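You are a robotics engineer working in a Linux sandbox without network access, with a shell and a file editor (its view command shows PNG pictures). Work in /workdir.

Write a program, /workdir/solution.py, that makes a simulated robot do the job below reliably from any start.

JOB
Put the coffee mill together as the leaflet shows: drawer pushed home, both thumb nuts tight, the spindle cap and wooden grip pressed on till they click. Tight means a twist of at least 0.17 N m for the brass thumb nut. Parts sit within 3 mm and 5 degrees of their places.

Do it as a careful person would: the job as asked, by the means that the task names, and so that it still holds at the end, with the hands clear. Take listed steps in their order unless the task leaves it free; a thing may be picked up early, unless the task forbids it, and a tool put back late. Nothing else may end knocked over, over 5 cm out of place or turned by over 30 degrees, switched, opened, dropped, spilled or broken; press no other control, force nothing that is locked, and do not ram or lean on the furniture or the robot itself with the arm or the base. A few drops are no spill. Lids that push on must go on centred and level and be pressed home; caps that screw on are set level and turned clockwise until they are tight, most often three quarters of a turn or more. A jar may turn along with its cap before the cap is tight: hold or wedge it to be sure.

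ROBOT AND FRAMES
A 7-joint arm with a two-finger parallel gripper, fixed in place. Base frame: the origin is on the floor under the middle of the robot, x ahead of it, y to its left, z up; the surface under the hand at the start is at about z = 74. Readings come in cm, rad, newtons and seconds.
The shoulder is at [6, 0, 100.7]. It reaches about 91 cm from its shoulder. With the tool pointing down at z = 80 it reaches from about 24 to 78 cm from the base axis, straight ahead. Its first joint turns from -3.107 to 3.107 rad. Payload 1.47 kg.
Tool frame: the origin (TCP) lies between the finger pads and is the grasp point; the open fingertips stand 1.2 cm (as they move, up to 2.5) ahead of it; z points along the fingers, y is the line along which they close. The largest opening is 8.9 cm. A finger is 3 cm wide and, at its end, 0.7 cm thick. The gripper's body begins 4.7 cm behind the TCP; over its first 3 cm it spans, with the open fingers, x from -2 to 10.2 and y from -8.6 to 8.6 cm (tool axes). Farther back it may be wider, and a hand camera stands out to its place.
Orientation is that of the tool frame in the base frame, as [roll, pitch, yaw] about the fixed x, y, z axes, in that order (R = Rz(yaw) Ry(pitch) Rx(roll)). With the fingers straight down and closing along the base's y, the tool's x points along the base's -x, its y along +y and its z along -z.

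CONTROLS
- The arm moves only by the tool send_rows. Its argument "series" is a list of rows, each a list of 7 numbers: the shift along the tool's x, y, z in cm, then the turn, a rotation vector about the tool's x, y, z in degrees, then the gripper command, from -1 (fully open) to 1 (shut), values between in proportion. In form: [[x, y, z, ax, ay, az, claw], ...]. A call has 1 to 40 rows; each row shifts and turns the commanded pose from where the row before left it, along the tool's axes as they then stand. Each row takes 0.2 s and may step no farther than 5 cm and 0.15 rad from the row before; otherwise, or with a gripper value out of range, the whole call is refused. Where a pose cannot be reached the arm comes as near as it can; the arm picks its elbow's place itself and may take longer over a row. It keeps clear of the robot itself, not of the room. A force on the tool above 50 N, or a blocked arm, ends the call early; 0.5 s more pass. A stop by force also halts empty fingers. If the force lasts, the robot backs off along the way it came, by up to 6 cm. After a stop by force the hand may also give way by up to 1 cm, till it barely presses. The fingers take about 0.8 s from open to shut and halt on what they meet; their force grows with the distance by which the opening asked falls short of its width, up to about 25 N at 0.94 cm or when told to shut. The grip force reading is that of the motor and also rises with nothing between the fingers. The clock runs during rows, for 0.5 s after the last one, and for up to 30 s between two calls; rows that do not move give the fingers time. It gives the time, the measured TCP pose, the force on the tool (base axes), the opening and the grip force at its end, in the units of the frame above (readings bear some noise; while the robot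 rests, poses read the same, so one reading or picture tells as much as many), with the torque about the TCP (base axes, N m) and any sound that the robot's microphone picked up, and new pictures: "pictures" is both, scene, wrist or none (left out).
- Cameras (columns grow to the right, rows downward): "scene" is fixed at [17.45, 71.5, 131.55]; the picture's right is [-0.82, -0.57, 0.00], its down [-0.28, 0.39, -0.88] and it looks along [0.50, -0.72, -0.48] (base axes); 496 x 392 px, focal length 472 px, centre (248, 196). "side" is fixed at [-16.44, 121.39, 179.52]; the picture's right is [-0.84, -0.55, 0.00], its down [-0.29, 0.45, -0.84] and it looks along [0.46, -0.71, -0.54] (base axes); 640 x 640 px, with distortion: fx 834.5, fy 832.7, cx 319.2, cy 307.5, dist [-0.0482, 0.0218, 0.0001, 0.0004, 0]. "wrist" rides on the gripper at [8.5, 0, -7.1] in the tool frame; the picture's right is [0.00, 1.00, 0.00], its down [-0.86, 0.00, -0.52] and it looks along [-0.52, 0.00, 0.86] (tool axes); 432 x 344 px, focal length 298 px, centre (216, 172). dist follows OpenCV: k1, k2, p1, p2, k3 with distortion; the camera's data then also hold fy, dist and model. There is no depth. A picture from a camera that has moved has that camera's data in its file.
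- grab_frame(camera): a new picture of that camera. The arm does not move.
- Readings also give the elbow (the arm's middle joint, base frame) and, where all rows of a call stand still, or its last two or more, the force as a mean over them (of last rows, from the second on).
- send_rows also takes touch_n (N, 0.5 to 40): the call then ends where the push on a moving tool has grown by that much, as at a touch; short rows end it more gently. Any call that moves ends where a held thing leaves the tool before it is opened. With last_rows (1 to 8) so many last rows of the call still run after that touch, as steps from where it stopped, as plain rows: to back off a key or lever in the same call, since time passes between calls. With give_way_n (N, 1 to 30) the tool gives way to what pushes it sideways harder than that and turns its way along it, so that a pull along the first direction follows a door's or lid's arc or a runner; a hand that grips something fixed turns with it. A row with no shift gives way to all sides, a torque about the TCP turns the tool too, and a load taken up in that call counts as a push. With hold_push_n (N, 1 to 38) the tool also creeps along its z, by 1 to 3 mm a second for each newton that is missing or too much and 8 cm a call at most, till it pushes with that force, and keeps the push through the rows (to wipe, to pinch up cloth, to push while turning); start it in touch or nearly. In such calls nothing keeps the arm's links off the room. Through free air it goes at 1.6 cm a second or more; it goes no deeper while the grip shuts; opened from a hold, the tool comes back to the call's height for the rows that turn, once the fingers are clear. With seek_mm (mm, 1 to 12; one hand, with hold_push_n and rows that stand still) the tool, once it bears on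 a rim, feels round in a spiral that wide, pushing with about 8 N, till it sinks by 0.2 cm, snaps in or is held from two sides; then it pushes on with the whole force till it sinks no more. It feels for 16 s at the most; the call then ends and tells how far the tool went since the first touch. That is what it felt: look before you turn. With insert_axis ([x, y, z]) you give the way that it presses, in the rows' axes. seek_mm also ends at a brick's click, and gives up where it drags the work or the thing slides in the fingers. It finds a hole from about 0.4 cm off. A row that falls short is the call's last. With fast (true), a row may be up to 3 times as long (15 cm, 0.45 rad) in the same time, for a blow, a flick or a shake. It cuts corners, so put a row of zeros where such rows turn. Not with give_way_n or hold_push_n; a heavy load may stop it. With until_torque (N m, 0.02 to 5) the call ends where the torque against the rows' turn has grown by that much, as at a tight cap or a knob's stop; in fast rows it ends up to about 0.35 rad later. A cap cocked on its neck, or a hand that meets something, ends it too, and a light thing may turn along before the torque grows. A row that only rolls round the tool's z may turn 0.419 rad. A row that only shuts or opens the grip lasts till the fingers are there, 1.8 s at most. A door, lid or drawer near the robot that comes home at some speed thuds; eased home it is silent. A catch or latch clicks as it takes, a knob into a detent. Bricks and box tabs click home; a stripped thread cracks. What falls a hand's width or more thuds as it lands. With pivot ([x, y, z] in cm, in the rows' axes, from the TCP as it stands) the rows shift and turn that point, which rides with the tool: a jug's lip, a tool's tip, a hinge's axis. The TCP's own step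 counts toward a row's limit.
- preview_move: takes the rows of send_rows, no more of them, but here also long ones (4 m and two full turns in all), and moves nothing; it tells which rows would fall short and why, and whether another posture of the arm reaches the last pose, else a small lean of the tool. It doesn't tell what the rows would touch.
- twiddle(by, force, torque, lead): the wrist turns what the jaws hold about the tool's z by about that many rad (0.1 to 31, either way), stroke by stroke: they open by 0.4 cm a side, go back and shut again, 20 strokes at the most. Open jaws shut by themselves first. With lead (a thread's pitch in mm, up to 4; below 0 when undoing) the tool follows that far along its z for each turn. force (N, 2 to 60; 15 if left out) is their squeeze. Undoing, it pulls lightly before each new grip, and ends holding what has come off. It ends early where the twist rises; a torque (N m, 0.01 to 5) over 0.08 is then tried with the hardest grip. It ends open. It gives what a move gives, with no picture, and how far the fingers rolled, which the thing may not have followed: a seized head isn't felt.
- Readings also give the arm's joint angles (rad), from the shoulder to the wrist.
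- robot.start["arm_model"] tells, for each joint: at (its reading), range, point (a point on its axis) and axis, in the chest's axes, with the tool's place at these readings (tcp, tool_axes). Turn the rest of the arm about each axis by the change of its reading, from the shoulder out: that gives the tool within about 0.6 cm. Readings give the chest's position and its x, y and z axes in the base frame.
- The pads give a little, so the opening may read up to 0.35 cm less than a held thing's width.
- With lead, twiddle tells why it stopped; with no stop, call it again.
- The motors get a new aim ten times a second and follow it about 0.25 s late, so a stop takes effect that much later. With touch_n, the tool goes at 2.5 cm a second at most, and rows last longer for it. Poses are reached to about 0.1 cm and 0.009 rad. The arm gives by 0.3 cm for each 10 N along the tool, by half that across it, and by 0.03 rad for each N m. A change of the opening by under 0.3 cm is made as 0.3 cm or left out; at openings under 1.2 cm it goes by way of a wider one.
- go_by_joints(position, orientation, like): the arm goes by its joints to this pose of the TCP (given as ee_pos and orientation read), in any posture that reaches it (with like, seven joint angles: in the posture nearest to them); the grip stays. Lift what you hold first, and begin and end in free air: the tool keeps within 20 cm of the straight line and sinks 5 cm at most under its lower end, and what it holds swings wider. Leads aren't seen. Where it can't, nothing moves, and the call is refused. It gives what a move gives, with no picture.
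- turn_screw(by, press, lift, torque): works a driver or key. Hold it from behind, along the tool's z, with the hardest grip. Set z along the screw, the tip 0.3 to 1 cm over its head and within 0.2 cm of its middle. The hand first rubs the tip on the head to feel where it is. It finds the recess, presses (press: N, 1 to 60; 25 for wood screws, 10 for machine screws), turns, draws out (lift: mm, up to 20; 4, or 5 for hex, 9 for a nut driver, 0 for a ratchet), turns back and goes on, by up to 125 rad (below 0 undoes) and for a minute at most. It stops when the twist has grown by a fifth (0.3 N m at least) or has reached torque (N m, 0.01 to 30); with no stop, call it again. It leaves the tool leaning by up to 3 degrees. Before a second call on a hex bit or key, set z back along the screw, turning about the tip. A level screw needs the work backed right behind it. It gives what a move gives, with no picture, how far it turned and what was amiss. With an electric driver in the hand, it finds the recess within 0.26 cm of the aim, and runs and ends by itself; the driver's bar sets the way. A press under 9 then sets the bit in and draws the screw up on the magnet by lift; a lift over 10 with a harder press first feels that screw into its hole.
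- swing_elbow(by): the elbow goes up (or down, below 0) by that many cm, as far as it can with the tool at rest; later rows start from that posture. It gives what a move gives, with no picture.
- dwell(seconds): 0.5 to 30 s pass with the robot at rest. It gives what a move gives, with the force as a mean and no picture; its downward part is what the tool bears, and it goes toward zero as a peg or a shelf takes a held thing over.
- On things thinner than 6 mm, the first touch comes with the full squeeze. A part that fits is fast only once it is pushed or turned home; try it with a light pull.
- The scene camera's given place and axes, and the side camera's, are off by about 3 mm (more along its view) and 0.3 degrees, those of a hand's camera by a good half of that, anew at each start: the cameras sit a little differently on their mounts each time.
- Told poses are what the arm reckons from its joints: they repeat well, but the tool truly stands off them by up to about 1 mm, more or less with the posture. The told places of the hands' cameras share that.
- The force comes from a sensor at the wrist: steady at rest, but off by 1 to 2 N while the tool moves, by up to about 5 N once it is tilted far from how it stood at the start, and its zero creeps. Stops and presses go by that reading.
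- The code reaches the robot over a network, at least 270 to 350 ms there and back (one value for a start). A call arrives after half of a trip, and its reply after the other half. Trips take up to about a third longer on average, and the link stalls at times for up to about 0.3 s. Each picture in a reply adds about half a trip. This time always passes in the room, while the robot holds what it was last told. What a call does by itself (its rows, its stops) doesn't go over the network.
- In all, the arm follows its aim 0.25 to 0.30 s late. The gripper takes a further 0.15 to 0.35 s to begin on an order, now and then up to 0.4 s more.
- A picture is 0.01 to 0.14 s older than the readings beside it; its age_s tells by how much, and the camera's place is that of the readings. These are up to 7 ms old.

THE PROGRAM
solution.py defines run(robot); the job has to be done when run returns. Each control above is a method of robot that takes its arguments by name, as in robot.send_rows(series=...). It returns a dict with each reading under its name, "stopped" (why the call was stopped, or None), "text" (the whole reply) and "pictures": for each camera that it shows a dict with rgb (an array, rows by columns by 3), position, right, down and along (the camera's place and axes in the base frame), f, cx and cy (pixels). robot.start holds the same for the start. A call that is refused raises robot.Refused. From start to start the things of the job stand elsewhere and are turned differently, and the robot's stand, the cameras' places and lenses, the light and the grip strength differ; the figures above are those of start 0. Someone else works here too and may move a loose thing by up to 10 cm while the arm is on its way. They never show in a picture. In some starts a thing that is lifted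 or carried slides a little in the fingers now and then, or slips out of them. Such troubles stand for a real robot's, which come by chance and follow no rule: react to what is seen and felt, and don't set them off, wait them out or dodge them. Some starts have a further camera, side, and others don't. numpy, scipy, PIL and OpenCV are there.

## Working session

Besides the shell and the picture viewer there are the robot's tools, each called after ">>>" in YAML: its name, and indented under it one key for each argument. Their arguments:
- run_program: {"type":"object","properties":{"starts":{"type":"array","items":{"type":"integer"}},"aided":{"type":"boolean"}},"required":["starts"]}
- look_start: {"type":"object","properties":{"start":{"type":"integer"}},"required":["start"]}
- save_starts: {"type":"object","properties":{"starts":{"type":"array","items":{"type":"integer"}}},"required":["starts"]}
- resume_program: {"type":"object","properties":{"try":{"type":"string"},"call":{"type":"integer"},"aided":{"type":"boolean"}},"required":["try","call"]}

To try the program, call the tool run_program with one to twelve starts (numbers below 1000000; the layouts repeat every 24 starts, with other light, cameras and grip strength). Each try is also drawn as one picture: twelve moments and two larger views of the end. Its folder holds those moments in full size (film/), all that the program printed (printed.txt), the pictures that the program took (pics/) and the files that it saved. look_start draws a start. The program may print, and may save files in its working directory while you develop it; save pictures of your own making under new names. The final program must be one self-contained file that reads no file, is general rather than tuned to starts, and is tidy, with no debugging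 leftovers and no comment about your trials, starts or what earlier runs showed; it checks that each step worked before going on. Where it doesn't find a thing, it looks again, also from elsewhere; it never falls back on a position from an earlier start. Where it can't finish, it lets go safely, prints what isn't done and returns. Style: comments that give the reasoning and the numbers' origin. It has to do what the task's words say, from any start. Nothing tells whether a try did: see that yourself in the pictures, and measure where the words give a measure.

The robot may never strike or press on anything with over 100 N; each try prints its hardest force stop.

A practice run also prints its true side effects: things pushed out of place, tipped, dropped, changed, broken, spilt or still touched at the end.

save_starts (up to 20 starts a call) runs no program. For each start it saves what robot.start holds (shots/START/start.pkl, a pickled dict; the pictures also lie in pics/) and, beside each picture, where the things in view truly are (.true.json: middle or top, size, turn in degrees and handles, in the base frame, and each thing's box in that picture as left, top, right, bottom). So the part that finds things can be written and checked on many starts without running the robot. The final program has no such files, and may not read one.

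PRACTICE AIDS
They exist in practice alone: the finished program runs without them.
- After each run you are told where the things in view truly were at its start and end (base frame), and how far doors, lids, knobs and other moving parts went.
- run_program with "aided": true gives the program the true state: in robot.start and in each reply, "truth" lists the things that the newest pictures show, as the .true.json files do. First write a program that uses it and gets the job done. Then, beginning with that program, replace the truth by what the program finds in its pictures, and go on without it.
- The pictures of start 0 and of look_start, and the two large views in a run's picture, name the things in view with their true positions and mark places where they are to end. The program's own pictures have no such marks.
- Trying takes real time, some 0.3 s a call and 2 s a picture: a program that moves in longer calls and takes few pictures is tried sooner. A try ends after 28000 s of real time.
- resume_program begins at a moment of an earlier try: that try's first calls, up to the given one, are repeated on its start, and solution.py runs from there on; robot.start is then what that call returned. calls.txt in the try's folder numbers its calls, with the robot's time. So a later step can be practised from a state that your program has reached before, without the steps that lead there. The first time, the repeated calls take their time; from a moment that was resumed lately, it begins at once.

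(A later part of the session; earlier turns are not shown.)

```bash
cd /workdir; cat src/a_base.py src/b_arm.py
```

```text
"""Put the coffee mill together as its leaflet shows.

Every thing of the job has a small solid model.  The wrist camera's sharp edges
are fitted to these models, which tells where a part lies, how it sits in the
fingers and whether it has gone home; the same models keep the hand clear of
the other things.  Lengths are in cm, angles in degrees, joint angles in rad,
and a pose is a 4 x 4 matrix in the robot's base frame.
"""
import itertools
from collections import namedtuple
from contextlib import suppress
from functools import cached_property, lru_cache, reduce

import cv2
import numpy as np
from scipy import ndimage
from scipy.spatial import cKDTree
from scipy.spatial.transform import Rotation

cv2.setNumThreads(1)

TABLE = 74.0                    # the table's top, from the task
X, Y, Z = np.eye(3)


# ---------------------------------------------------------------- poses

def shift(x=0.0, y=0.0, z=0.0):
    pose = np.eye(4)
    pose[:3, 3] = x, y, z
    return pose


def turn(axis, degrees, about=(0, 0, 0)):
    """A turn round an axis that runs through the point `about`."""
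    pose = np.eye(4)
    pose[:3, :3] = cv2.Rodrigues(unit(axis) * np.radians(degrees))[0]
    pose[:3, 3] = about - pose[:3, :3] @ about
    return pose


def nudge(step, about=(0, 0, 0)):
    """Six numbers as a pose: a shift, and a rotation vector (rad) at `about`."""
    pose = np.eye(4)
    pose[:3, :3] = cv2.Rodrigues(np.array(step[3:6], float))[0]
    pose[:3, 3] = step[:3] + about - pose[:3, :3] @ about
    return pose


def inverse(pose):
    return np.linalg.inv(pose)


def carry(pose, points):
    """Points in a pose's frame, given in the frame that the pose stands in."""
    return np.asarray(points, float) @ pose[:3, :3].T + pose[:3, 3]


def length(vectors):
    return np.linalg.norm(vectors, axis=-1)


def unit(vectors):
    vectors = np.asarray(vectors, float)
    return vectors / np.maximum(length(vectors), 1e-12)[..., None]


def rotation_vector(matrices):
    return Rotation.from_matrix(matrices[..., :3, :3]).as_rotvec()


def angle_between(a, b):
    return np.degrees(np.arccos(np.clip(np.sum(unit(a) * unit(b), -1), -1, 1)))


def heading(vector):
    return float(np.degrees(np.arctan2(vector[1], vector[0])))


def wrap(degrees, period=360.0):
    return (degrees + period / 2) % period - period / 2


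def hand_down(yaw=0.0, pitch=0.0):
    """Fingers down, the camera on the side that `yaw` points to; a pitch
    swings the fingertips toward that side."""
    return turn(Z, yaw) @ turn(Y, -pitch) @ np.diag([1.0, -1, -1, 1])


class Trouble(Exception):
    """A step did not go as planned; the message says what was seen or felt."""


# A fit to a picture that shows nothing of use fails inside numpy; that calls for another try as well.
TROUBLES = Trouble, ValueError, IndexError


# ---------------------------------------------------------------- the arm

WIDEST = 8.89                   # the fingers' largest opening


def finger_reach(opening):
    """How far the fingertips stand ahead of the TCP.  They swing on links, so
    this changes with the opening; measured by touching the table."""
    return float(np.interp(opening, [0, 1.1, 2.2, 3.6, 5.3, 7.07, WIDEST],
                           [2.47, 2.54, 2.57, 2.45, 2.25, 1.87, 1.25]))


class Arm:
    """The robot's controls in terms of poses, and the arm's kinematics."""

    def __init__(self, robot):
        self.robot = robot
        model = {key: np.array(value, float)
                 for key, value in robot.start["arm_model"].items()}
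        chest = shift(*robot.start["chest position"])
        chest[:3, :3] = np.transpose(robot.start["chest axes"])
        self.zero, self.limits = model["at"], model["range"]
        self.pivots = carry(chest, model["point"])
        self.axes = unit(model["axis"] @ chest[:3, :3].T)
        tool = shift(*model["tcp"])
        tool[:3, :3] = Rotation.from_matrix(model["tool_axes"].T).as_matrix()
        self.tool = chest @ tool
        self.shoulder = self.pivots[1]
        self.claw, self.clicked = -1.0, False
        self.read(robot.start)
        self.aim = self.pose

    def read(self, reply):
        self.pose = shift(*reply["ee_pos"])
        self.pose[:3, :3] = Rotation.from_euler("xyz", reply["orientation"]).as_matrix()
        self.joints = np.array(reply["joint angles"], float)
        self.opening = reply["opening"]
        self.force = np.array(reply["contact_force"], float)  #D
        self.twist = reply["moment"][2]
        self.stopped = reply["stopped"] or ""
        self.text = reply["text"]
        for line in self.text.splitlines():
            if line.startswith("heard") and ("snap" in line or "pop" in line):
                self.clicked = line.rfind("snap") > line.rfind("pop")   # a push fit pops as it comes off

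    def call(self, control, **arguments):
        try:
            self.read(getattr(self.robot, control)(**arguments))
        except self.robot.Refused as refusal:
            raise Trouble(f"{control} was refused: {refusal}") from None

    def forward(self, joints):
        """Tool poses, and each joint's pivot and axis, for rows of joint angles."""
        joints = np.atleast_2d(joints)
        link = np.tile(np.eye(4), (len(joints), 1, 1))
        pivots, axes = [], []
        for pivot, axis, angle in zip(self.pivots, self.axes, (joints - self.zero).T):
            pivots.append(link[:, :3, :3] @ pivot + link[:, :3, 3])
            axes.append(link[:, :3, :3] @ axis)
            step = np.tile(np.eye(4), (len(joints), 1, 1))
            step[:, :3, :3] = Rotation.from_rotvec(np.outer(angle, axis)).as_matrix()
            step[:, :3, 3] = pivot - step[:, :3, :3] @ pivot
            link = link @ step
        return link @ self.tool, np.stack(pivots, 1), np.stack(axes, 1)

    def solve(self, poses):
        """Joint angles for tool poses, and which of them can be reached.  The
        third joint stays at zero, which keeps the elbow up, away from the table."""
        poses = np.reshape(poses, (-1, 4, 4))
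        wrist = poses[:, :3, 3] - 22 * poses[:, :3, 2] - self.shoulder
        joints = np.tile([0, 0.2, 0, 1.3, 0, 1.1, 0], (len(poses), 1))
        joints[:, 0] = np.arctan2(wrist[:, 1], wrist[:, 0])
        rest = np.swapaxes(self.forward(joints)[0], 1, 2)[:, :3, :3] @ poses[:, :3, :3]
        joints[:, 6] = np.arctan2(rest[:, 1, 0] - rest[:, 0, 1], rest[:, 0, 0] + rest[:, 1, 1])
        todo = np.arange(len(poses))
        for _ in range(40):     # damped least squares; 30 cm weigh as much as 1 rad
            now, pivots, axes = self.forward(joints[todo])
            miss = np.c_[(poses[todo, :3, 3] - now[:, :3, 3]) / 30, rotation_vector(
                poses[todo, :3, :3] @ np.swapaxes(now[:, :3, :3], 1, 2))]
            slope = np.concatenate([np.cross(axes, now[:, None, :3, 3] - pivots) / 30, axes], 2)
            slope[:, 2] = 0
            step = (slope @ np.linalg.solve(np.swapaxes(slope, 1, 2) @ slope + 1e-3 * np.eye(6),
                                            miss[..., None]))[..., 0]
            joints[todo] += step / np.maximum(1, np.abs(step).max(1) / 0.4)[:, None]
            todo = todo[length(miss) > 5e-4]
            if not len(todo):
                break
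        joints[:, 6] = wrap(joints[:, 6], 2 * np.pi)
        reached = ((joints > self.limits[:, 0] + 0.06) & (joints < self.limits[:, 1] - 0.06)).all(1)
        reached &= (joints[:, 3] > 0.62) & (joints[:, 3] < 2.9)     # the elbow is straight at 0.4
        reached &= np.abs(joints[:, 4]) < 1.9                       # the wrist is not flipped over
        reached[todo] = False
        return joints, reached

    def jump(self, goal, swing=0.8, halvings=3):
        """Go through free air, straight in the joints.  Tool and load have to keep near a
        straight line, so a wider swing (rad) is split, and so is one that is refused."""
        count = int(np.abs(goal - self.joints)[:6].max() / swing) + 1
        for joints in np.linspace(self.joints, goal, count + 1)[1:]:
            pose = self.forward(joints)[0][0]
            try:
                self.call("go_by_joints", position=pose[:3, 3].tolist(), like=joints.tolist(),
                          orientation=Rotation.from_matrix(pose[:3, :3]).as_euler("xyz").tolist())
            except Trouble:
                if not halvings:
                    raise
                if self.jump((self.joints + joints) / 2, swing, halvings - 1):
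                    self.jump(joints, swing, halvings - 1)
            self.aim = self.pose
            self.asked = pose  #D
            if self.stopped:
                return False
        return True

    def rows(self, start, goal, step, degrees):
        """Rows for a straight move, in even steps no longer than those given."""
        way = goal[:3, 3] - start[:3, 3]
        spin = rotation_vector(start[:3, :3].T @ goal[:3, :3])
        count = int(max(1, np.ceil(length(way) / step), np.ceil(np.degrees(length(spin)) / degrees)))
        frames = start[:3, :3] @ Rotation.from_rotvec(np.outer(range(count), spin / count)).as_matrix()
        return [[*(way / count @ frame), *np.degrees(spin / count), self.claw] for frame in frames]

    def send(self, rows, **options):
        self.call("send_rows", series=np.array(rows, float).tolist(), **options)

    def glide(self, *goals, step=3.0, degrees=7.0, **options):
        """Move straight through poses, with one step length for all or one for each.  Rows add up
        from the commanded pose, not the measured one, so that is tracked in `aim`.  True if not stopped."""
        start = self.aim
        rows = [row for leg in zip((start,) + goals, goals, np.broadcast_to(step, len(goals)))
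                for row in self.rows(*leg, degrees)]
        for done in range(0, len(rows), 40):
            self.send(rows[done:done + 40], **options)
            if self.stopped or "out of reach" in self.text:
                self.aim = self.pose
                return False
        LOG("   glide", len(rows), "miss", self.pose[:3, 3] - goals[-1][:3, 3], np.degrees(rotation_vector(inverse(goals[-1]) @ self.pose)), *(["after jump", start[:3, 3] - self.asked[:3, 3]] if getattr(self, "asked", None) is not None else [])); self.asked = None  #D
        self.aim = self.pose if "hold_push_n" in options else goals[-1]
        return True

    def grip(self, opening):
        """Bring the fingers to an opening; 0 is the full squeeze."""
        self.claw = float(np.clip(1 - 2 * opening / WIDEST, -1, 1))
        self.send([[0, 0, 0, 0, 0, 0, self.claw]])
```

```bash
cd /workdir; cat src/c_shapes.py src/g_parts.py
```

```text
# ---------------------------------------------------------------- solid models

def box(x0, x1, y0, y1):
    return np.array([[x0, y0], [x1, y0], [x1, y1], [x0, y1]], float)


def arc(radius, x=0.0, y=0.0, start=0.0, end=352.5, count=48):
    angles = np.radians(np.linspace(start, end, count))
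    return np.c_[x + radius * np.cos(angles), y + radius * np.sin(angles)]


def tube(inner, outer, top, foot=0.0):
    return box(inner, outer, foot, top)


def around(loop, spacing):
    """Walk round an anticlockwise loop.  Gives its corners with the outward
    normals before and after them, and evenly spread points with their normal."""
    sides = np.roll(loop, -1, 0) - loop
    normals = unit(sides[:, ::-1] * [1, -1])
    ends = np.cumsum(length(sides))
    count = max(12, int(ends[-1] / spacing))
    along = (np.arange(count) + 0.5) * ends[-1] / count
    side = np.searchsorted(ends, along)
    points = loop[side] + sides[side] - unit(sides[side]) * (ends[side] - along)[:, None]
    return (loop, np.roll(normals, 1, 0), normals), (points, normals[side])


class Solid:
    """A flat outline with holes, either drawn along z between two heights or,
    without heights, turned round z.  Loops run anticlockwise.  A dark solid
    takes up room but shows no edges."""

    def __init__(self, outline, heights=None, holes=(), at=np.eye(4), dark=False):
        self.loops = [np.array(outline, float)] + [hole[::-1] for hole in holes]
        self.heights, self.at, self.back, self.dark = heights, at, inverse(at), dark
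        low, high = self.loops[0].min(0), self.loops[0].max(0)
        if heights:
            self.bounds = np.array([[*low, heights[0]], [*high, heights[1]]])
        else:
            self.bounds = np.array([[-high[0], -high[0], low[1]], [high[0], high[0], high[1]]])
        self.middle = carry(at, self.bounds.mean(0))
        self.radius = length(self.bounds[1] - self.bounds[0]) / 2
        self.cell = max(0.02, (high - low).max() / 400)
        self.corner = low - 1.5
        self.cells = np.ceil((high - low + 3) / self.cell).astype(int)

    @cached_property
    def table(self):
        """The signed distance to the outline on a fine grid."""
        mask = np.zeros(self.cells[::-1], np.uint8)
        drawn = [self.loops] + ([] if self.heights else [[self.loops[0] * [-1, 1]]])
        for loops in drawn:     # a turned outline is mirrored, so that its axis is no surface
            cv2.fillPoly(mask, [np.int32((loop - self.corner) / self.cell * 16) for loop in loops], 1, shift=4)
        outside, inside = (cv2.distanceTransform(m, cv2.DIST_L2, 0) for m in (1 - mask, mask))
        return np.where(mask, 1 - inside, outside) * np.float32(self.cell)

    def distance(self, points):
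        """Signed distance of points that are given in the solid's own frame."""
        x, y, z = points[..., 0], points[..., 1], points[..., 2]
        u, v = (x, y) if self.heights else (np.hypot(x, y), z)
        u, v = (u - self.corner[0]) / self.cell, (v - self.corner[1]) / self.cell
        i, j = np.clip(u, 0, self.cells[0] - 1), np.clip(v, 0, self.cells[1] - 1)
        flat = self.table[(j + 0.5).astype(int), (i + 0.5).astype(int)] + np.hypot(u - i, v - j) * self.cell
        if not self.heights:
            return flat
        beyond = np.maximum(self.heights[0] - z, z - self.heights[1])
        return np.where((flat > 0) & (beyond > 0), np.hypot(flat, beyond), np.maximum(flat, beyond))

    def blocks(self, points, eye):
        """Which lines from points to an eye pass through the solid."""
        points, eye = carry(self.back, points), carry(self.back, eye)
        rays = unit(eye - points) + 1e-9
        cuts = (self.bounds[:, None] - points) / rays
        enter = np.maximum(cuts.min(0).max(1), 0.2)
        leave = np.minimum(cuts.max(0).min(1), length(eye - points))
        hit = leave > enter
        if hit.any():
            enter, inside = enter[hit, None], (leave - enter)[hit, None]
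            along = enter + inside * np.linspace(0.03, 0.97, int(np.clip(inside.max() / 0.2, 4, 32)))
            hit[hit] = self.distance(points[hit, None] + along[..., None] * rays[hit, None]).min(1) < -0.015
        return hit

    def edges(self, spacing):
        """Bits of edge: place, direction and the normals of the two faces that
        meet there.  Round faces count as many narrow flat ones."""
        bits = []

        def add(*vectors):
            bits.append(np.stack(np.broadcast_arrays(*vectors), -2).reshape(-1, 4, 3))

        def level(flat, z):
            return np.c_[flat, np.full(len(flat), z)]

        def spun(flat, angles):
            r, z = np.moveaxis(np.atleast_2d(flat)[:, None], -1, 0)
            return np.stack(np.broadcast_arrays(r * np.cos(angles), r * np.sin(angles), z), -1)

        for loop in self.loops:
            (corners, before, after), (points, normals) = around(loop, spacing)
            if self.heights:
                for z, face in zip(self.heights, (-Z, Z)):
                    add(level(points, z), np.cross(Z, level(normals, 0)), level(normals, 0), face)
                for z in np.arange(self.heights[0] + spacing / 2, self.heights[1], spacing):
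                    add(level(corners, z), Z, level(before, 0), level(after, 0))
                continue
            for corner, a, b in zip(corners, before, after):
                if corner[0] > 0:
                    angles = np.linspace(0, 2 * np.pi, max(12, int(6.3 * corner[0] / spacing)), False)
                    add(spun(corner, angles), spun([1, 0], angles + np.pi / 2), spun(a, angles), spun(b, angles))
            keep = (points[:, 0] > 0.01) & (np.abs(normals[:, 0]) > 0.05)
            points, normals, angles = points[keep], normals[keep], np.radians(np.arange(0, 360, 10))
            add(spun(points, angles), spun(normals[:, ::-1] * [-1, 1], angles),
                spun(normals, angles - np.radians(5)), spun(normals, angles + np.radians(5)))
        bits = np.concatenate(bits) @ self.at[:3, :3].T
        bits[:, 0] += self.at[:3, 3]
        return bits


class Shape:
    """Solids that move as one."""

    def __init__(self, *solids):
        self.solids = solids
        corners = np.concatenate([carry(s.at, list(itertools.product(*s.bounds.T))) for s in solids])
        self.bounds = np.array([corners.min(0), corners.max(0)])
        self.middle = self.bounds.mean(0)
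        self.size = (self.bounds[1] - self.bounds[0]).max() / 2
        self.radius = length(corners - self.middle).max()
        self.spacing = float(np.clip(self.size / 16, 0.14, 0.4))

    def distance(self, points):
        return np.min([s.distance(carry(s.back, points)) for s in self.solids], 0)

    @cached_property
    def edges(self):
        """The bits of edge that lie on the surface, and which of them are creases.
        A ring of points round a crease is far from half buried."""
        bits = np.concatenate([solid.edges(self.spacing) for solid in self.solids if not solid.dark])
        ring = arc(0.12, start=11.25, end=348.75, count=16)
        buried = (self.distance(bits[:, None, 0] + ring[:, :1] * bits[:, None, 2] + ring[:, 1:] * np.cross(
            bits[:, 1], bits[:, 2])[:, None]) < 0).mean(1)
        sharp = angle_between(bits[:, 2], bits[:, 3]) > 35
        keep = (buried < 0.85) & ~(sharp & (np.abs(buried - 0.5) < 0.05))
        bevelled = sharp & (buried < 0.45)      # a bevel of 0.5 mm moves the edge that shows inward
        bits[bevelled, 0] -= 0.02 * (bits[bevelled, 2] + bits[bevelled, 3])
        return bits[keep], sharp[keep], buried[keep] > 0.55

    @cached_property
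    def skin(self):
        """Points spread over the surface, one to each cell of a grid."""
        points = self.edges[0][:, 0]
        return points[np.unique(np.round(points / (3 * self.spacing)), axis=0, return_index=True)[1]]

    @cached_property
    def core(self):
        """Points inside: whichever way it is seen, their pixels show this shape."""
        points = np.random.default_rng(0).uniform(*self.bounds, (4000, 3))
        return points[self.distance(points) < -0.04][:120]


def lathe(*outline):
    return Shape(Solid(outline))


@lru_cache(maxsize=32)
def fingers(opening, grow=0.0):
    """Both fingers as the wrist camera sees them, made larger by `grow`."""
    tip = finger_reach(opening) + grow
    outline = np.array([[-grow, tip], [-grow, tip - 9], [3.0 + grow, tip - 9],
                        [1.2 + grow, tip - 4.3], [0.7 + grow, tip]]) + [opening / 2, 0]
    upright = turn(Z, 90) @ turn(X, 90)
    return Shape(*(Solid(outline, (-1.4 - grow, 1.4 + grow), at=turn(Z, side) @ upright) for side in (0, 180)))


def post(x, y, radius, top, foot=0.0, dark=False):
    return Solid(tube(0, radius, top, foot), at=shift(x, y), dark=dark)


# The models' sizes were measured in close pictures and between the fingers.  A
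# part's frame has its origin under its axis, z up as it sits in the mill.  The
# mill's x points to the right as seen from its front, and its y to the back.
STUD = 6.8                      # the studs stand this far to either side of the spindle
BOLT = [(0, 9), (0.3, 9), (0.3, 14.2), (0.35, 14.3), (0.35, 15.7), (0.2, 15.9), (0, 15.9)]
MILL = Shape(
    Solid(box(-8.8, 8.8, -8.25, 7.75), (0, 1.15)),
    Solid([(-7.8, -6.5), (-4.8, -6.5), (-4.8, 5.3), (4.8, 5.3), (4.8, -6.5), (7.8, -6.5),
           (7.8, 6.5), (-7.8, 6.5)], (1.15, 5.4)),
    Solid(box(-7.8, 7.8, -6.5, 6.5), (5.4, 9.0), holes=[arc(2.6)]),
    Solid(tube(2.3, 4.3, 9.3, 9.0)),
    Solid([(1.7, 5.5), (2.9, 5.5), (2.9, 9.1), (2.3, 9.1), (2.3, 7.8), (1.7, 7.8)], dark=True),
    Solid(tube(0.52, 0.82, 7.6, 6.0)),
    Solid(BOLT, at=shift(STUD)), Solid(BOLT, at=shift(-STUD)))
DRAWER = Shape(
    Solid(box(-4.62, 4.62, 0, 11.3), (0, 0.4)),
    Solid([(-4.62, 0), (-4.14, 0), (-4.14, 10.82), (4.14, 10.82), (4.14, 0), (4.62, 0),
           (4.62, 11.3), (-4.62, 11.3)], (0.4, 4.0)),
    Solid(box(-5.4, 5.4, -1, 0), (0.05, 4.8)),
    Solid([(0, 0), (0.5, 0), (0.5, 1.2), (1.0, 1.2), (1.0, 2.0), (0.6, 2.2), (0, 2.2)],
          at=shift(0, -1, 2.4) @ turn(X, 90)))
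BURR = lathe(*tube(1.52, 2.1, 2.6))
SPINDLE = Shape(
    Solid([(0, 0), (0.4, 0), (0.4, 1.45), (1.0, 1.45), (1.3, 1.8), (0.9, 4.35), (0.4, 4.35), (0.4, 10.4),
           (0.3, 10.4), (0.3, 13.15), (0.2, 13.3), (0, 13.3)]),
    Solid(arc(0.4, start=30, end=330, count=6), (10.4, 12.0)))
SPINDLE_END = lathe((0, 9), (0.38, 9), (0.38, 12), (0.3, 12), (0.3, 13.15), (0.2, 13.3), (0, 13.3))
SPRING = lathe(*tube(0.54, 0.82, 1.95))
COLLAR = lathe(*tube(0.46, 1.1, 0.8))
PILLAR = lathe(*tube(0.37, 0.8, 4.7))
HOPPER = lathe((2.15, 0), (2.65, 0), (2.65, 1.1), (3.4, 1.35), (4.15, 1.8), (4.8, 2.4), (5.28, 3.2), (5.57, 4.22),
               (5.22, 4.22), (4.85, 3.2), (4.4, 2.5), (3.8, 1.9), (3.1, 1.45), (2.15, 1.12))
BRIDGE = Shape(Solid(box(-8, 8, -1.1, 1.1), (0, 0.8), holes=[arc(0.73), arc(0.38, STUD), arc(0.38, -STUD)]))
BUSH = lathe((0.42, 0), (0.65, 0), (0.65, 0.8), (1.2, 0.8), (1.2, 1.5), (0.42, 1.5))
NUT = lathe((0.33, 0), (0.7, 0), (0.7, 0.4), (1.22, 0.4), (1.22, 1.4), (0.33, 1.4))
KNOB = 3.3                      # from the middle of a lid's round edge to its knob
LID = Shape(
    Solid(arc(5.55, 0, 0, 12.4, 167.6, 24), (0.4, 0.72)),
    Solid(arc(5.0, 0, 0, 13.8, 166.2, 24), (0, 0.4)),
    Solid([(0, 0.7), (0.7, 0.7), (0.7, 2.0), (0.5, 2.27), (0, 2.27)], at=shift(0, KNOB)))
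WHEEL = lathe(*tube(0.5, 2.0, 0.8))
WASHER = lathe(*tube(0.5, 1.4, 0.4))
THROW = 8.5                     # from the crank's hub to its pin
CRANK_END = Shape(Solid([(0, 0), (0.8, 0), (0.8, 1.3), (0.32, 1.3), (0.32, 3.05), (0.2, 3.2), (0, 3.2)],
                        at=shift(THROW)))
CRANK = Shape(Solid(tube(0.38, 1.2, 1.36)), Solid(box(1.0, THROW - 0.5, -0.57, 0.57), (0.55, 1.2)), *CRANK_END.solids)
CAP = lathe((0.33, 0), (0.9, 0), (0.9, 1.2), (0.68, 1.5), (0.36, 1.73), (0, 1.8), (0, 1.2), (0.33, 1.2))
GRIP = lathe((0.36, 0), (0.95, 0), (0.95, 1.55), (1.38, 2.2), (1.42, 2.8), (1.38, 3.4), (1.0, 3.9), (0.6, 4.0),
             (0, 4.0), (0, 2.4), (0.36, 2.4))

# The parts are laid out on two green boards; the left one has pegs, pedestals
# and two rails.  Green on green shows no edges to speak of.
BOARD = 0.8
SLAB = Solid(np.concatenate([arc(0.8, x * 14.7, y * 12.7, a, a + 90, 5) for x, y, a in
                             ((1, 1, 0), (-1, 1, 90), (-1, -1, 180), (1, -1, 270))]), (0, BOARD))
LEFT_BOARD = Shape(
    SLAB, Solid(tube(0.45, 0.95, 2.2), at=shift(6, -10.5), dark=True),
    post(-0.5, -6.5, 0.7, 1.4, dark=True), post(-7, -8, 1.0, 1.4, dark=True),
    *(post(x, y, 0.32, 1.9, dark=True)
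      for x, y in ((-0.5, 10.5), (-0.5, 5), (-0.5, -1), (-6.5, -1), (-0.5, -6.5), (-7, -8))),
    *(Solid(box(-14.6, -10.4, y - 0.4, y + 0.4), (0, 1.6), dark=True) for y in (-3.5, 3.5)))
RIGHT_BOARD = Shape(SLAB, post(-11.5, 9, 0.8, 1.5, dark=True), post(-11.5, 9, 0.32, 1.85, dark=True))
# The leaflet is an A3 sheet that leans back at 60 degrees on a stand behind the right board.
LEAFLET = Shape(Solid([(-0.2, 0), (18.5, 0), (15.6, 27.2)], (-21.2, 21.2), at=turn(X, 90)))


# ---------------------------------------------------------------- the parts and their seats

def both_ways(width, foot, top, across, cost=0.0):
    return [Pinch(width, foot, top, side * np.array(across), cost) for side in (1, -1)]


def barrel(shape, width, foot, top):
    """A round part is pinched by its widest band or, if it lies in a tight spot, by its two ends."""
    middle, half = shape.middle, 0.4 * width * X
    return [Pinch(width, foot, top), Pinch(2 * middle[2], middle - half, middle + half, Z, 30)]


def new_parts():
    """The mill's parts.  Large and plain ones come first, since what is found is left out of later
    searches.  The widths are what the fingers read on them; a pinch far from the weight costs more."""
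    rim = both_ways(0.66, (4.95, 0, 2.95), (5.38, 0, 4.2), (1.25, 0, -0.43)) + [Pinch(5.3, 0, 1.1, Y, 20)]

    bar = []
    for x in (0, -2, 2, -3.6, 3.6):
        bar += both_ways(2.2, (x, 0, 0), (x, 0, 0.8), Y, 0.5 * abs(x))
    for x in (-2.6, 2.6):
        bar += both_ways(0.8, (x, -1.1, 0.4), (x, 1.1, 0.4), Z, 15)

    hub = [Pinch(2.4, 0.05, 1.3, Y), Pinch(2.4, 0.05, 1.3, -Y, 3)]     # from the arm's side the spindle is hidden
    hub += both_ways(1.14, (3.3, 0, 0.55), (3.3, 0, 1.2), Y, 4)
    hub += both_ways(0.64, (THROW, 0, 1.4), (THROW, 0, 3.1), X, 6)

    knob = [Pinch(1.41, (0, KNOB, 0.9), (0, KNOB, 2.05), turn(Z, yaw)[:3, 0]) for yaw in range(0, 360, 45)]
    for x in (0, -0.9, 0.9):
        knob += both_ways(4.35, (x - 0.6, 3.37, 0.5), (x + 0.6, 3.37, 0.5), Y, 8)
    for x in (-3, 3):
        knob += both_ways(0.72, (x, 1.4, 0.36), (x, 4, 0.36), Z, 15)

    walls = []
    for x in (0, -2.6, 2.6):
        walls += both_ways(0.99, (x, -0.5, 3.0), (x, -0.5, 4.8), Y, 0.4 * abs(x))
    for x, y in itertools.product((-4.38, 4.38), (2.0, 5.5, 9)):
        walls += both_ways(0.48, (x, y, 2), (x, y, 4), X, 3)
    walls += both_ways(0.48, (0, 11.06, 2), (0, 11.06, 4), Y, 3)

    pillar, nut = barrel(PILLAR, 1.6, 0, 4.7), barrel(NUT, 2.4, 0.4, 1.4)
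    return [Part("hopper", HOPPER, BRASS, rim, lies=45),
            Part("bridge", BRIDGE, BLACK, bar, spins=2, flips=True),
            Part("crank", CRANK, BLACK, hub, spins=1),
            *(Part("lid", LID, WOOD, knob, spins=1) for _ in range(2)),
            Part("drawer", DRAWER, WOOD, walls, spins=1),
            Part("washer", WASHER, RED, barrel(WASHER, 2.8, 0, 0.4), flips=True),
            Part("wheel", WHEEL, STEEL, barrel(WHEEL, 4.0, 0, 0.8), flips=True),
            Part("burr", BURR, DULL_STEEL, barrel(BURR, 4.2, 0.05, 2.55), flips=True),
            Part("spindle", SPINDLE, DULL_STEEL, [Pinch(0.8, 4.8, 10.4)], lies=85),
            Part("collar", COLLAR, STEEL, barrel(COLLAR, 2.2, 0, 0.8), flips=True),
            Part("spring", SPRING, STEEL, barrel(SPRING, 1.6, 0, 1.95), flips=True),
            *(Part("pillar", PILLAR, BRASS, pillar, flips=True) for _ in range(2)),
            Part("bush", BUSH, BRONZE, barrel(BUSH, 2.4, 0.8, 1.5), lies=55),
            *(Part("nut", NUT, PALE_BRASS, nut) for _ in range(2)),
            Part("cap", CAP, BRASS, barrel(CAP, 1.76, 0, 1.2)),
            Part("grip", GRIP, WOOD, barrel(GRIP, 2.76, 2.2, 3.4), lies=77)]


TIP, STUD_TOP = 19.3, 15.9      # heights in the mill of the spindle's and the studs' ends
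DRAWER_OUT = 4.5                # the drawer is let go this far out; its weight is then over the mill's foot
TIGHT = 0.17                    # N m, from the task

# A height in the mill at which a part's foot has to find an opening, the thing
# that it must fit there, and how far to the back of its seat it should pass.
Gate = namedtuple("Gate", "height guide aside", defaults=[0.0])


class Step:
    """A step of the leaflet: a part, its seat in the mill's frame, and its gates.  A part that slides down by
    itself is let go `drop` above its seat, which keeps the fingertips off the mill.  One that has
    to be screwed or pressed goes in freely only to `proud` above it.  Twisting helps a tight one in.
    It counts as seated if pictures show it less than `slack` short."""

    def __init__(self, name, seat, *gates, drop=0.0, proud=0.0, twist=0, slack=0.22):
        self.name, self.seat, self.drop, self.proud, self.twist = name, seat, drop, proud, twist
        self.slack = 0.44 if proud else slack   # a click or the torque tells more than a picture
        self.gates = [Gate(*gate) for gate in gates]


ON_TIP, ON_STUD = (TIP, "spindle"), (STUD_TOP, "mill")
STEPS = [Step("drawer", shift(0, -6.5, 1.15)),
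         Step("burr", shift(z=7.8), (9.3, "mill"), drop=0.45),
         Step("spindle", shift(z=6.02), (10.4, "mill"), (7.6, "mill"), slack=0.5),  # off its bearing it is 1.4 short
         Step("spring", shift(z=10.4), ON_TIP, drop=0.45),
         Step("collar", shift(z=12.35), ON_TIP, drop=0.3),
         *(Step("pillar", shift(x, 0, 9.0), ON_STUD) for x in (-STUD, STUD)),
         Step("hopper", shift(z=9.35), (TIP, "mill"), (10.4, "burr")),
         Step("bridge", shift(z=13.7), ON_TIP, ON_STUD),
         Step("bush", shift(z=13.75), ON_TIP, (14.5, "bridge"), twist=16),
         *(Step("nut", shift(x, 0, 14.5), ON_STUD, proud=0.8) for x in (-STUD, STUD)),
         *(Step("lid", shift(z=13.25) @ turn(Z, yaw), (15.2, "hopper", 0.3), slack=0.13) for yaw in (0, 180)),
         Step("wheel", shift(z=15.3), ON_TIP, drop=0.3),
         Step("washer", shift(z=16.1), ON_TIP, drop=0.3),
         Step("crank", shift(z=16.55), ON_TIP, twist=24),    # the hexagons have 9 degrees of play to either side
         Step("cap", shift(z=18.2), ON_TIP, proud=0.1),
         Step("grip", shift(THROW, 0, 17.85), (19.75, "crank"), proud=0.1)]
```

```bash
cd /workdir; cat src/f_plan.py
```

```text
# ---------------------------------------------------------------- keeping clear

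WALL = 98.0                     # the wall behind the table, less a centimetre


@lru_cache(maxsize=64)
def hand_balls(opening):
    """Balls (x, y, z, radius) that fill the hand, in the tool's frame; the sizes are
    the task's, and for the links and the camera's bracket those seen in pictures."""
    tip, half, balls = finger_reach(opening), opening / 2, []
    for side in (1, -1):
        balls += [(x, side * (half + y), tip - 0.1, 0.1) for x in (-1.4, 0, 1.4) for y in (0.1, 0.6)]
        balls += [(x, side * (half + r), tip - back, r)
                  for back, r in ((0.35, 0.35), (1, 0.38), (1.7, 0.42), (2.5, 0.48), (3.3, 0.55))
                  for x in np.linspace(r - 1.5, 1.5 - r, 4)]
        balls += [(x, side * (half + out), tip - back, r)
                  for back, out, r in ((4.6, 1.15, 1.15), (6.1, 2.1, 1.4), (7.7, 3.0, 1.6)) for x in (-0.6, 0.6)]
    balls += [(x, y, -5.6, 1.0) for x in (-1.4, 0, 1.4) for y in np.linspace(-4.2, 4.2, 7)]
    balls += [(0, y, -8.3, 2.9) for y in (-2.4, 0, 2.4)] + [(0, 0, z, 4.2) for z in (-13, -18, -23)]
    balls += [(-4.7, y, -10.2, 2.0) for y in (-1.2, 1.2)] + [(9, 0, -7, 2.1), (6.8, 0, -8.8, 1.6), (4.5, 0, -10.5, 1.6)]
    return np.array(balls)


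def posed(poses, balls):
    """Balls carried by each of many poses."""
    centres = balls[:, :3] @ np.swapaxes(poses[..., :3, :3], -1, -2) + poses[..., None, :3, 3]
    return np.concatenate([centres, np.broadcast_to(balls[:, 3:], (*centres.shape[:-1], 1))], -1)


def dots(points):
    return np.c_[points, np.zeros(len(points))]


def forearm_balls(pivots):
    """Balls round the forearm and the wrist, for rows of the joints' pivots."""
    shares = np.linspace(0.2, 1, 5)[:, None]
    centres = pivots[:, None, 3] * (1 - shares) + pivots[:, None, 5] * shares
    return np.concatenate([centres, np.full((*centres.shape[:-1], 1), 6.5)], -1)


def clearance(balls, things, room=True, limit=3.0):
    """The smallest gap, up to a limit, between each row of balls and the things, the table and the wall."""
    flat = balls.reshape(-1, 4)
    centres, radii = flat[:, :3], flat[:, 3]
    gaps = np.full(len(flat), limit)
    if room:
        gaps = np.minimum(gaps, np.minimum(centres[:, 2] - TABLE, WALL - centres[:, 0]) - radii)
    low, high = np.transpose([((line - radii).min() - limit, (line + radii).max() + limit) for line in centres.T])
    for thing in things:
        middle, half = thing.middle, np.abs(thing.pose[:3, :3]) @ (thing.shape.bounds[1] - thing.shape.middle)
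        if (middle - half > high).any() or (middle + half < low).any():
            continue
        near = np.nonzero(centres[:, 2] - radii < middle[2] + half[2] + limit)[0]
        near = near[np.maximum(*(np.abs(centres[near, :2] - middle[:2]) - half[:2]).T) < radii[near] + limit]
        for solid in thing.shape.solids if len(near) else ():
            own = carry(solid.back @ inverse(thing.pose), centres[near])
            outside = reduce(np.maximum, np.maximum(solid.bounds[0] - own, own - solid.bounds[1]).T)
            close = outside < radii[near] + gaps[near]
            if close.any():
                gaps[near[close]] = np.minimum(gaps[near[close]], solid.distance(own[close]) - radii[near[close]])
    return gaps.reshape(balls.shape[:-1]).min(-1)


def raised(poses, vector):
    return shift(*vector) @ poses


def backed(poses, distance):
    return poses @ shift(z=-distance)


# ---------------------------------------------------------------- grasps

class Pinch:
    """A line on a part that can lie between the pads, which then close along `across` to `width`."""

    def __init__(self, width, foot, top, across=Y, cost=0.0):
        self.width, self.across, self.cost = width, unit(across), cost
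        self.foot, self.top = (end * Z if np.isscalar(end) else np.array(end, float) for end in (foot, top))


class Grasp:
    """The tool's pose in a part's frame, and the fingers' opening on it and beside it."""

    def __init__(self, tool, width, opening, cost=0.0):
        self.tool, self.width, self.opening, self.cost = tool, width, opening, cost


HOVER = 6.0                     # the fingers come in and go out straight over this distance


def ways_in(tools):
    return np.stack([backed(tools, way) for way in (0, 0.8, 2, 3.6, HOVER)], -3)


@lru_cache(maxsize=None)
def grasps_on(shape, pinches):
    """The ways to lay the pads on a shape's pinches: from all round, more or less deep,
    in the pads' middle or off it.  The more of the line they cover, the surer they hold."""
    grasps, alone = [], [Thing(shape, np.eye(4))]
    for pinch in pinches:
        span, along = length(pinch.top - pinch.foot), unit(pinch.top - pinch.foot)
        line, reach = np.linspace(pinch.foot, pinch.top, 21), finger_reach(pinch.width)
        frame = shift(*line[10])
        frame[:3, :3] = np.transpose([np.cross(along, pinch.across), pinch.across, -along])
        depths = np.r_[span / 2 - 0.1, np.arange(min(0.35, span / 2) - span / 2, span / 2 + 1.3, 0.2 + span / 10)]
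        ways = np.array(list(itertools.product(depths, (0, -0.85, 0.85))) + [(0.3, -1.18), (0.3, 1.18)])
        tools = np.array([frame @ turn(Y, pitch) for pitch in range(-180, 180, 15)])[:, None] @ np.array(
            [shift(aside, 0, depth - reach) for depth, aside in ways])
        x, _, z, _ = np.moveaxis(posed(inverse(tools), dots(line)), -1, 0)
        inside = np.minimum(1.45 - np.abs(x), np.minimum(reach - z, z - reach + 3.8))
        covered, deepest = span * np.mean(inside > 0.02, -1), inside.max(-1)
        costs = (pinch.cost + 3 * (1 - np.minimum(covered / min(span, 2.6), 1))
                 + 2 * np.maximum(0, 1 - deepest) + np.interp(np.abs(ways[:, 1]), (0, 0.85, 1.18), (0, 0.4, 4)))
        # Seen end-on, a part hides the pin that it has to find, and its own lean doesn't show.
        slant = angle_between(tools[..., :3, :3] @ (-8.5, 0, 7.1 + reach), Z)
        costs += 4 * np.maximum(0, 1 - np.minimum(slant, 180 - slant) / 35)
        holds = (covered > min(0.45, 0.6 * span)) & (deepest > 0.28)
        for room, cramped in ((1.5, 0), (0.8, 1.5)):
            gaps = clearance(posed(ways_in(tools[holds]), hand_balls(pinch.width + room)), alone, False, 0.3).min(1)
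            grasps += [Grasp(tool, pinch.width, pinch.width + room, cost + cramped)
                       for tool, cost, gap in zip(tools[holds], costs[holds], gaps) if gap > 0.22]
    return grasps


def nip_depths(tips, skin):
    """For poses of the fingertips' middle: how far inside the edges of both pads they
    would touch a part.  One that is touched at an edge gets squeezed out."""
    x, y, z, _ = np.moveaxis(posed(inverse(tips), dots(skin)), -1, 0)
    inside = np.minimum(1.5 - np.abs(x), -z)
    sides = [np.where(inside > 0, side * y, -9) for side in (1, -1)]
    return np.min([np.where(side > side.max(1, keepdims=True) - 0.08, inside, 0).max(1) for side in sides], 0)


def sweeps(part, ways, count=20000):
    """Random poses of the shut hand just behind a part, from which it could sweep that along one
    of some level ways.  Gives the poses, and columns of their ways' numbers and of the risks of slipping past."""
    random, skin = np.random.default_rng(part.rakes), carry(part.pose, part.shape.edges[0][::3, 0]) - part.middle
    rears = np.where(np.abs(skin @ np.cross(Z, ways).T) < 1.5, skin @ ways.T, 0).min(0)
    numbers = random.integers(len(ways), size=count)
    frames = np.stack([ways, np.cross(Z, ways), Z + 0 * ways], -1)[numbers]     # x runs along the way
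    facings = np.array([hand_down(yaw)[:3, :3] for yaw in range(0, 360, 90)])[random.integers(4, size=count)]
    attitudes = Rotation.from_rotvec(random.normal(0, (0.55, 0.55, 0.1), (count, 3))).as_matrix() @ facings
    block = np.array(list(itertools.product((-1.5, 0, 1.5), (-0.7, 0.7), finger_reach(0) - np.arange(0, 3, 0.3))))
    x, y, z = np.moveaxis(attitudes @ block.T, 1, 0)
    up = random.uniform(0.1, 0.65, count) * np.ptp(skin[:, 2]) + skin[:, 2].min() - z.min(1)
    level = z + up[:, None] < skin[:, 2].max() + 0.1        # these points of the fingers can touch the part
    front = np.where(level, x, -9).max(1)
    face = level & (x > front[:, None] - 0.4)
    left, right = np.where(face, y, 9).min(1), np.where(face, y, -9).max(1)
    spot = random.uniform(left, right)
    places = np.c_[rears[numbers] - front - random.uniform(0.4, 0.3 + 0.2 * part.shape.size, count), -spot, up]
    tools = np.tile(np.eye(4), (count, 1, 1))
    tools[:, :3] = frames @ np.dstack([attitudes, places])
    risks = 10 * np.maximum(0, 0.8 - np.minimum(spot - left, right - spot)) + 5 * np.maximum(0, up + z.min(1) + 0.4)
    return raised(tools, part.middle), numbers[:, None], risks[:, None]


class Planner:
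    """Chooses how the hand takes and sets down a part, and its way between poses, among known things."""

    def __init__(self, arm, things, barred=()):
        self.arm, self.things, self.barred = arm, things, barred

    def awkwardness(self, tools):
        """A cost for hand poses: leaning is bad, and so is a wrist turned far from its middle, or a pose like one
        that has failed.  The arm's kinematics keep the point 25 cm behind the TCP 21 to 72 cm from the shoulder."""
        lean = angle_between(tools[..., :3, 2], -Z)
        outward = (tools[..., :3, 3] - self.arm.shoulder) * [1, 1, 0]
        level = (tools[..., :3, 0] + tools[..., :3, 2] * tools[..., 2:3, 0]) * [1, 1, 0]
        stretch = length(tools[..., :3, 3] - 25 * tools[..., :3, 2] - self.arm.shoulder)
        failed = sum((length(tools[..., :3, 3] - pose[:3, 3]) < 2.5) & (np.abs(tools[..., :3, 1] @ pose[:3, 1]) > 0.85)
                     for pose in self.barred)
        return np.where((lean < 95) & (stretch > 21) & (stretch < 72),
                        (lean / 22) ** 2 + (angle_between(level, outward) / 130) ** 2 + 5 * failed, np.inf)

    def crowding(self, poses, opening):
        """A cost for the smallest gap round the hand along each row of poses."""
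        gaps = clearance(posed(poses, hand_balls(opening)), self.things, limit=1.5).min(1)
        return np.where(gaps > 0.06, 0.35 / np.maximum(gaps, 0.06) - 0.35 / 1.5, np.inf)

    def stretching(self, poses):
        """A cost for the arm's posture along each row of poses."""
        joints, reached = self.arm.solve(poses)
        reached &= clearance(forearm_balls(self.arm.forward(joints)[1]), self.things, limit=1.1) > 1
        joints = joints.reshape(len(poses), -1, 7)
        # Straight rows would flip the wrist where its middle joint passes through zero, except in the arm's own plane.
        smooth = (np.abs(joints[..., 5]).min(1) > 0.22) | (np.abs(joints[..., 4]).max(1) < 0.25)
        smooth &= np.ptp(joints, axis=1).max(1) < 1.0
        cost = np.maximum(0, 0.9 - joints[..., 3].min(1)) + np.maximum(0, np.abs(joints[..., 6]).max(1) - 2.7)
        return np.where(reached.reshape(len(poses), -1).all(1) & smooth, 6 * cost, np.inf)

    def cheapest(self, grasp, tools, costs, way, most=np.inf):
        """Of some places where the fingers could take or leave a part, the best: its cost and its number.
        The open hand comes or goes along its axis, and the closed one along `way`."""
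        numbers = np.nonzero(costs < most)[0]
        if len(numbers):
            numbers = numbers[np.argsort(rough := costs[numbers] + self.crowding(tools[numbers, None], grasp.opening))]
            numbers = numbers[:min(6, np.sum(rough < most))]
        if not len(numbers):
            return np.inf, None
        coming = ways_in(tools[numbers])
        going = np.stack([raised(tools[numbers], share * way) for share in (0, 0.15, 0.4, 0.7, 1)], 1)
        costs = costs[numbers] + np.maximum(self.crowding(coming, grasp.opening), self.crowding(going, grasp.width))
        left = costs < most
        if left.any():
            costs[left] += self.stretching(np.stack([coming[left, 0], coming[left, -1], going[left, -1]], 1))
        return costs.min(), numbers[costs.argmin()]

    def carrying(self, part, lift, goals, extra, entry, best=24.0):
        """The cheapest grasp that takes a part and brings it to one of the goals: the grasp, the part's
        pose as the grasp takes it, and the goal.  None if all cost more than leaning by 60 degrees."""
        starts, grasps = part.alike(part.pose), grasps_on(part.shape, part.pinches)

        def leaning(poses, grasp):
            tools = poses @ grasp.tool
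            corner = tools[:, 2, 3] + finger_reach(grasp.width) * tools[:, 2, 2] - 1.5 * np.abs(tools[:, 2, 0])
            return np.where(corner > TABLE + 0.05, self.awkwardness(tools), np.inf)

        takes = np.array([leaning(starts, grasp) for grasp in grasps])
        grasps, takes = list(itertools.compress(grasps, able := takes.min(1) < best)), takes[able]
        puts = np.reshape([1.5 * leaning(goals, grasp) + extra for grasp in grasps], (-1, len(goals)))
        bounds = [grasp.cost for grasp in grasps] + takes.min(1) + puts.min(1)
        choice = None
        for number in np.argsort(bounds):
            grasp, most = grasps[number], best - 0.15 - 0.02 * best     # a small gain isn't worth the search
            if bounds[number] >= most:
                break
            most -= grasp.cost
            put, goal = self.cheapest(grasp, goals @ grasp.tool, puts[number], entry, most - takes[number].min())
            take, start = self.cheapest(grasp, starts @ grasp.tool, takes[number], lift, most - put)
            if grasp.cost + take + put < best:
                best, choice = grasp.cost + take + put, (grasp, starts[start], goals[goal])
        self.cost = best  #D
        return choice

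    def gaps_along(self, joints, balls):
        tools, pivots, _ = self.arm.forward(joints)
        return tools, np.minimum(clearance(posed(tools, balls), self.things),
                                 clearance(forearm_balls(pivots), self.things))

    def route(self, goal, balls):
        """Joint angles to go through to a pose, straight in the joints from one to the next:
        directly, or over poses above the start and the end.  None if there is no such way."""
        heights = (3, 7, 12, 18, 25)
        ends = []
        for pose, joints in ((self.arm.pose, self.arm.joints), (goal, self.arm.solve(goal)[0][0])):
            inward = unit((self.arm.shoulder - pose[:3, 3]) * [1, 1, 0])
            solved, reached = self.arm.solve([raised(pose, height * (Z + pull * inward))
                                              for height in heights for pull in (0, 0.5, 1.2)])
            rungs = zip(heights, solved.reshape(-1, 3, 7), reached.reshape(-1, 3))
            ends.append([(0, joints)] + [(height + 2, options[able.argmax()])
                                         for height, options, able in rungs if able.any()])
        rims, rim_gaps = self.gaps_along([end[0][1] for end in ends], balls)

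        @lru_cache(maxsize=None)
        def along(*pair):
            a, b = (ends[side][number][1] for side, number in pair)
            return self.gaps_along(np.linspace(a, b, 2 + int(np.abs(b - a) @ (45, 45, 20, 35, 15, 20, 7))), balls)

        def free(care, *pair):
            # The arm cuts corners, so a way keeps 2 cm clear, except right above an end that is itself tighter.
            tools, gaps = along(*pair)
            need = np.min([min(gap, 0.7 * care * gap) - 0.05 + 0.3 * care * length(tools[:, :2, 3] - rim[:2, 3])
                           for rim, gap in zip(rims, rim_gaps)], 0)
            return (gaps > np.minimum(need, 2.0 * care)).all()

        def ladder(care, side, top):
            """Straight in the joints is bowed in the room, so a way up may have to call at lower poses."""
            for rung in range(top):
                if free(care, (side, rung), (side, top)) and (below := ladder(care, side, rung)):
                    return below + [ends[side][top][1]]
            return [] if top else [ends[side][0][1]]

        pairs = sorted(itertools.product(*(range(len(end)) for end in ends)),
                       key=lambda pair: ends[0][pair[0]][0] + ends[1][pair[1]][0])
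        for care, (i, j) in itertools.product((1, 0.3), pairs):
            if (up := ladder(care, 0, i)) and (down := ladder(care, 1, j)) and free(care, (0, i), (1, j)):
                return up[1:] + down[::-1]
        return None
```

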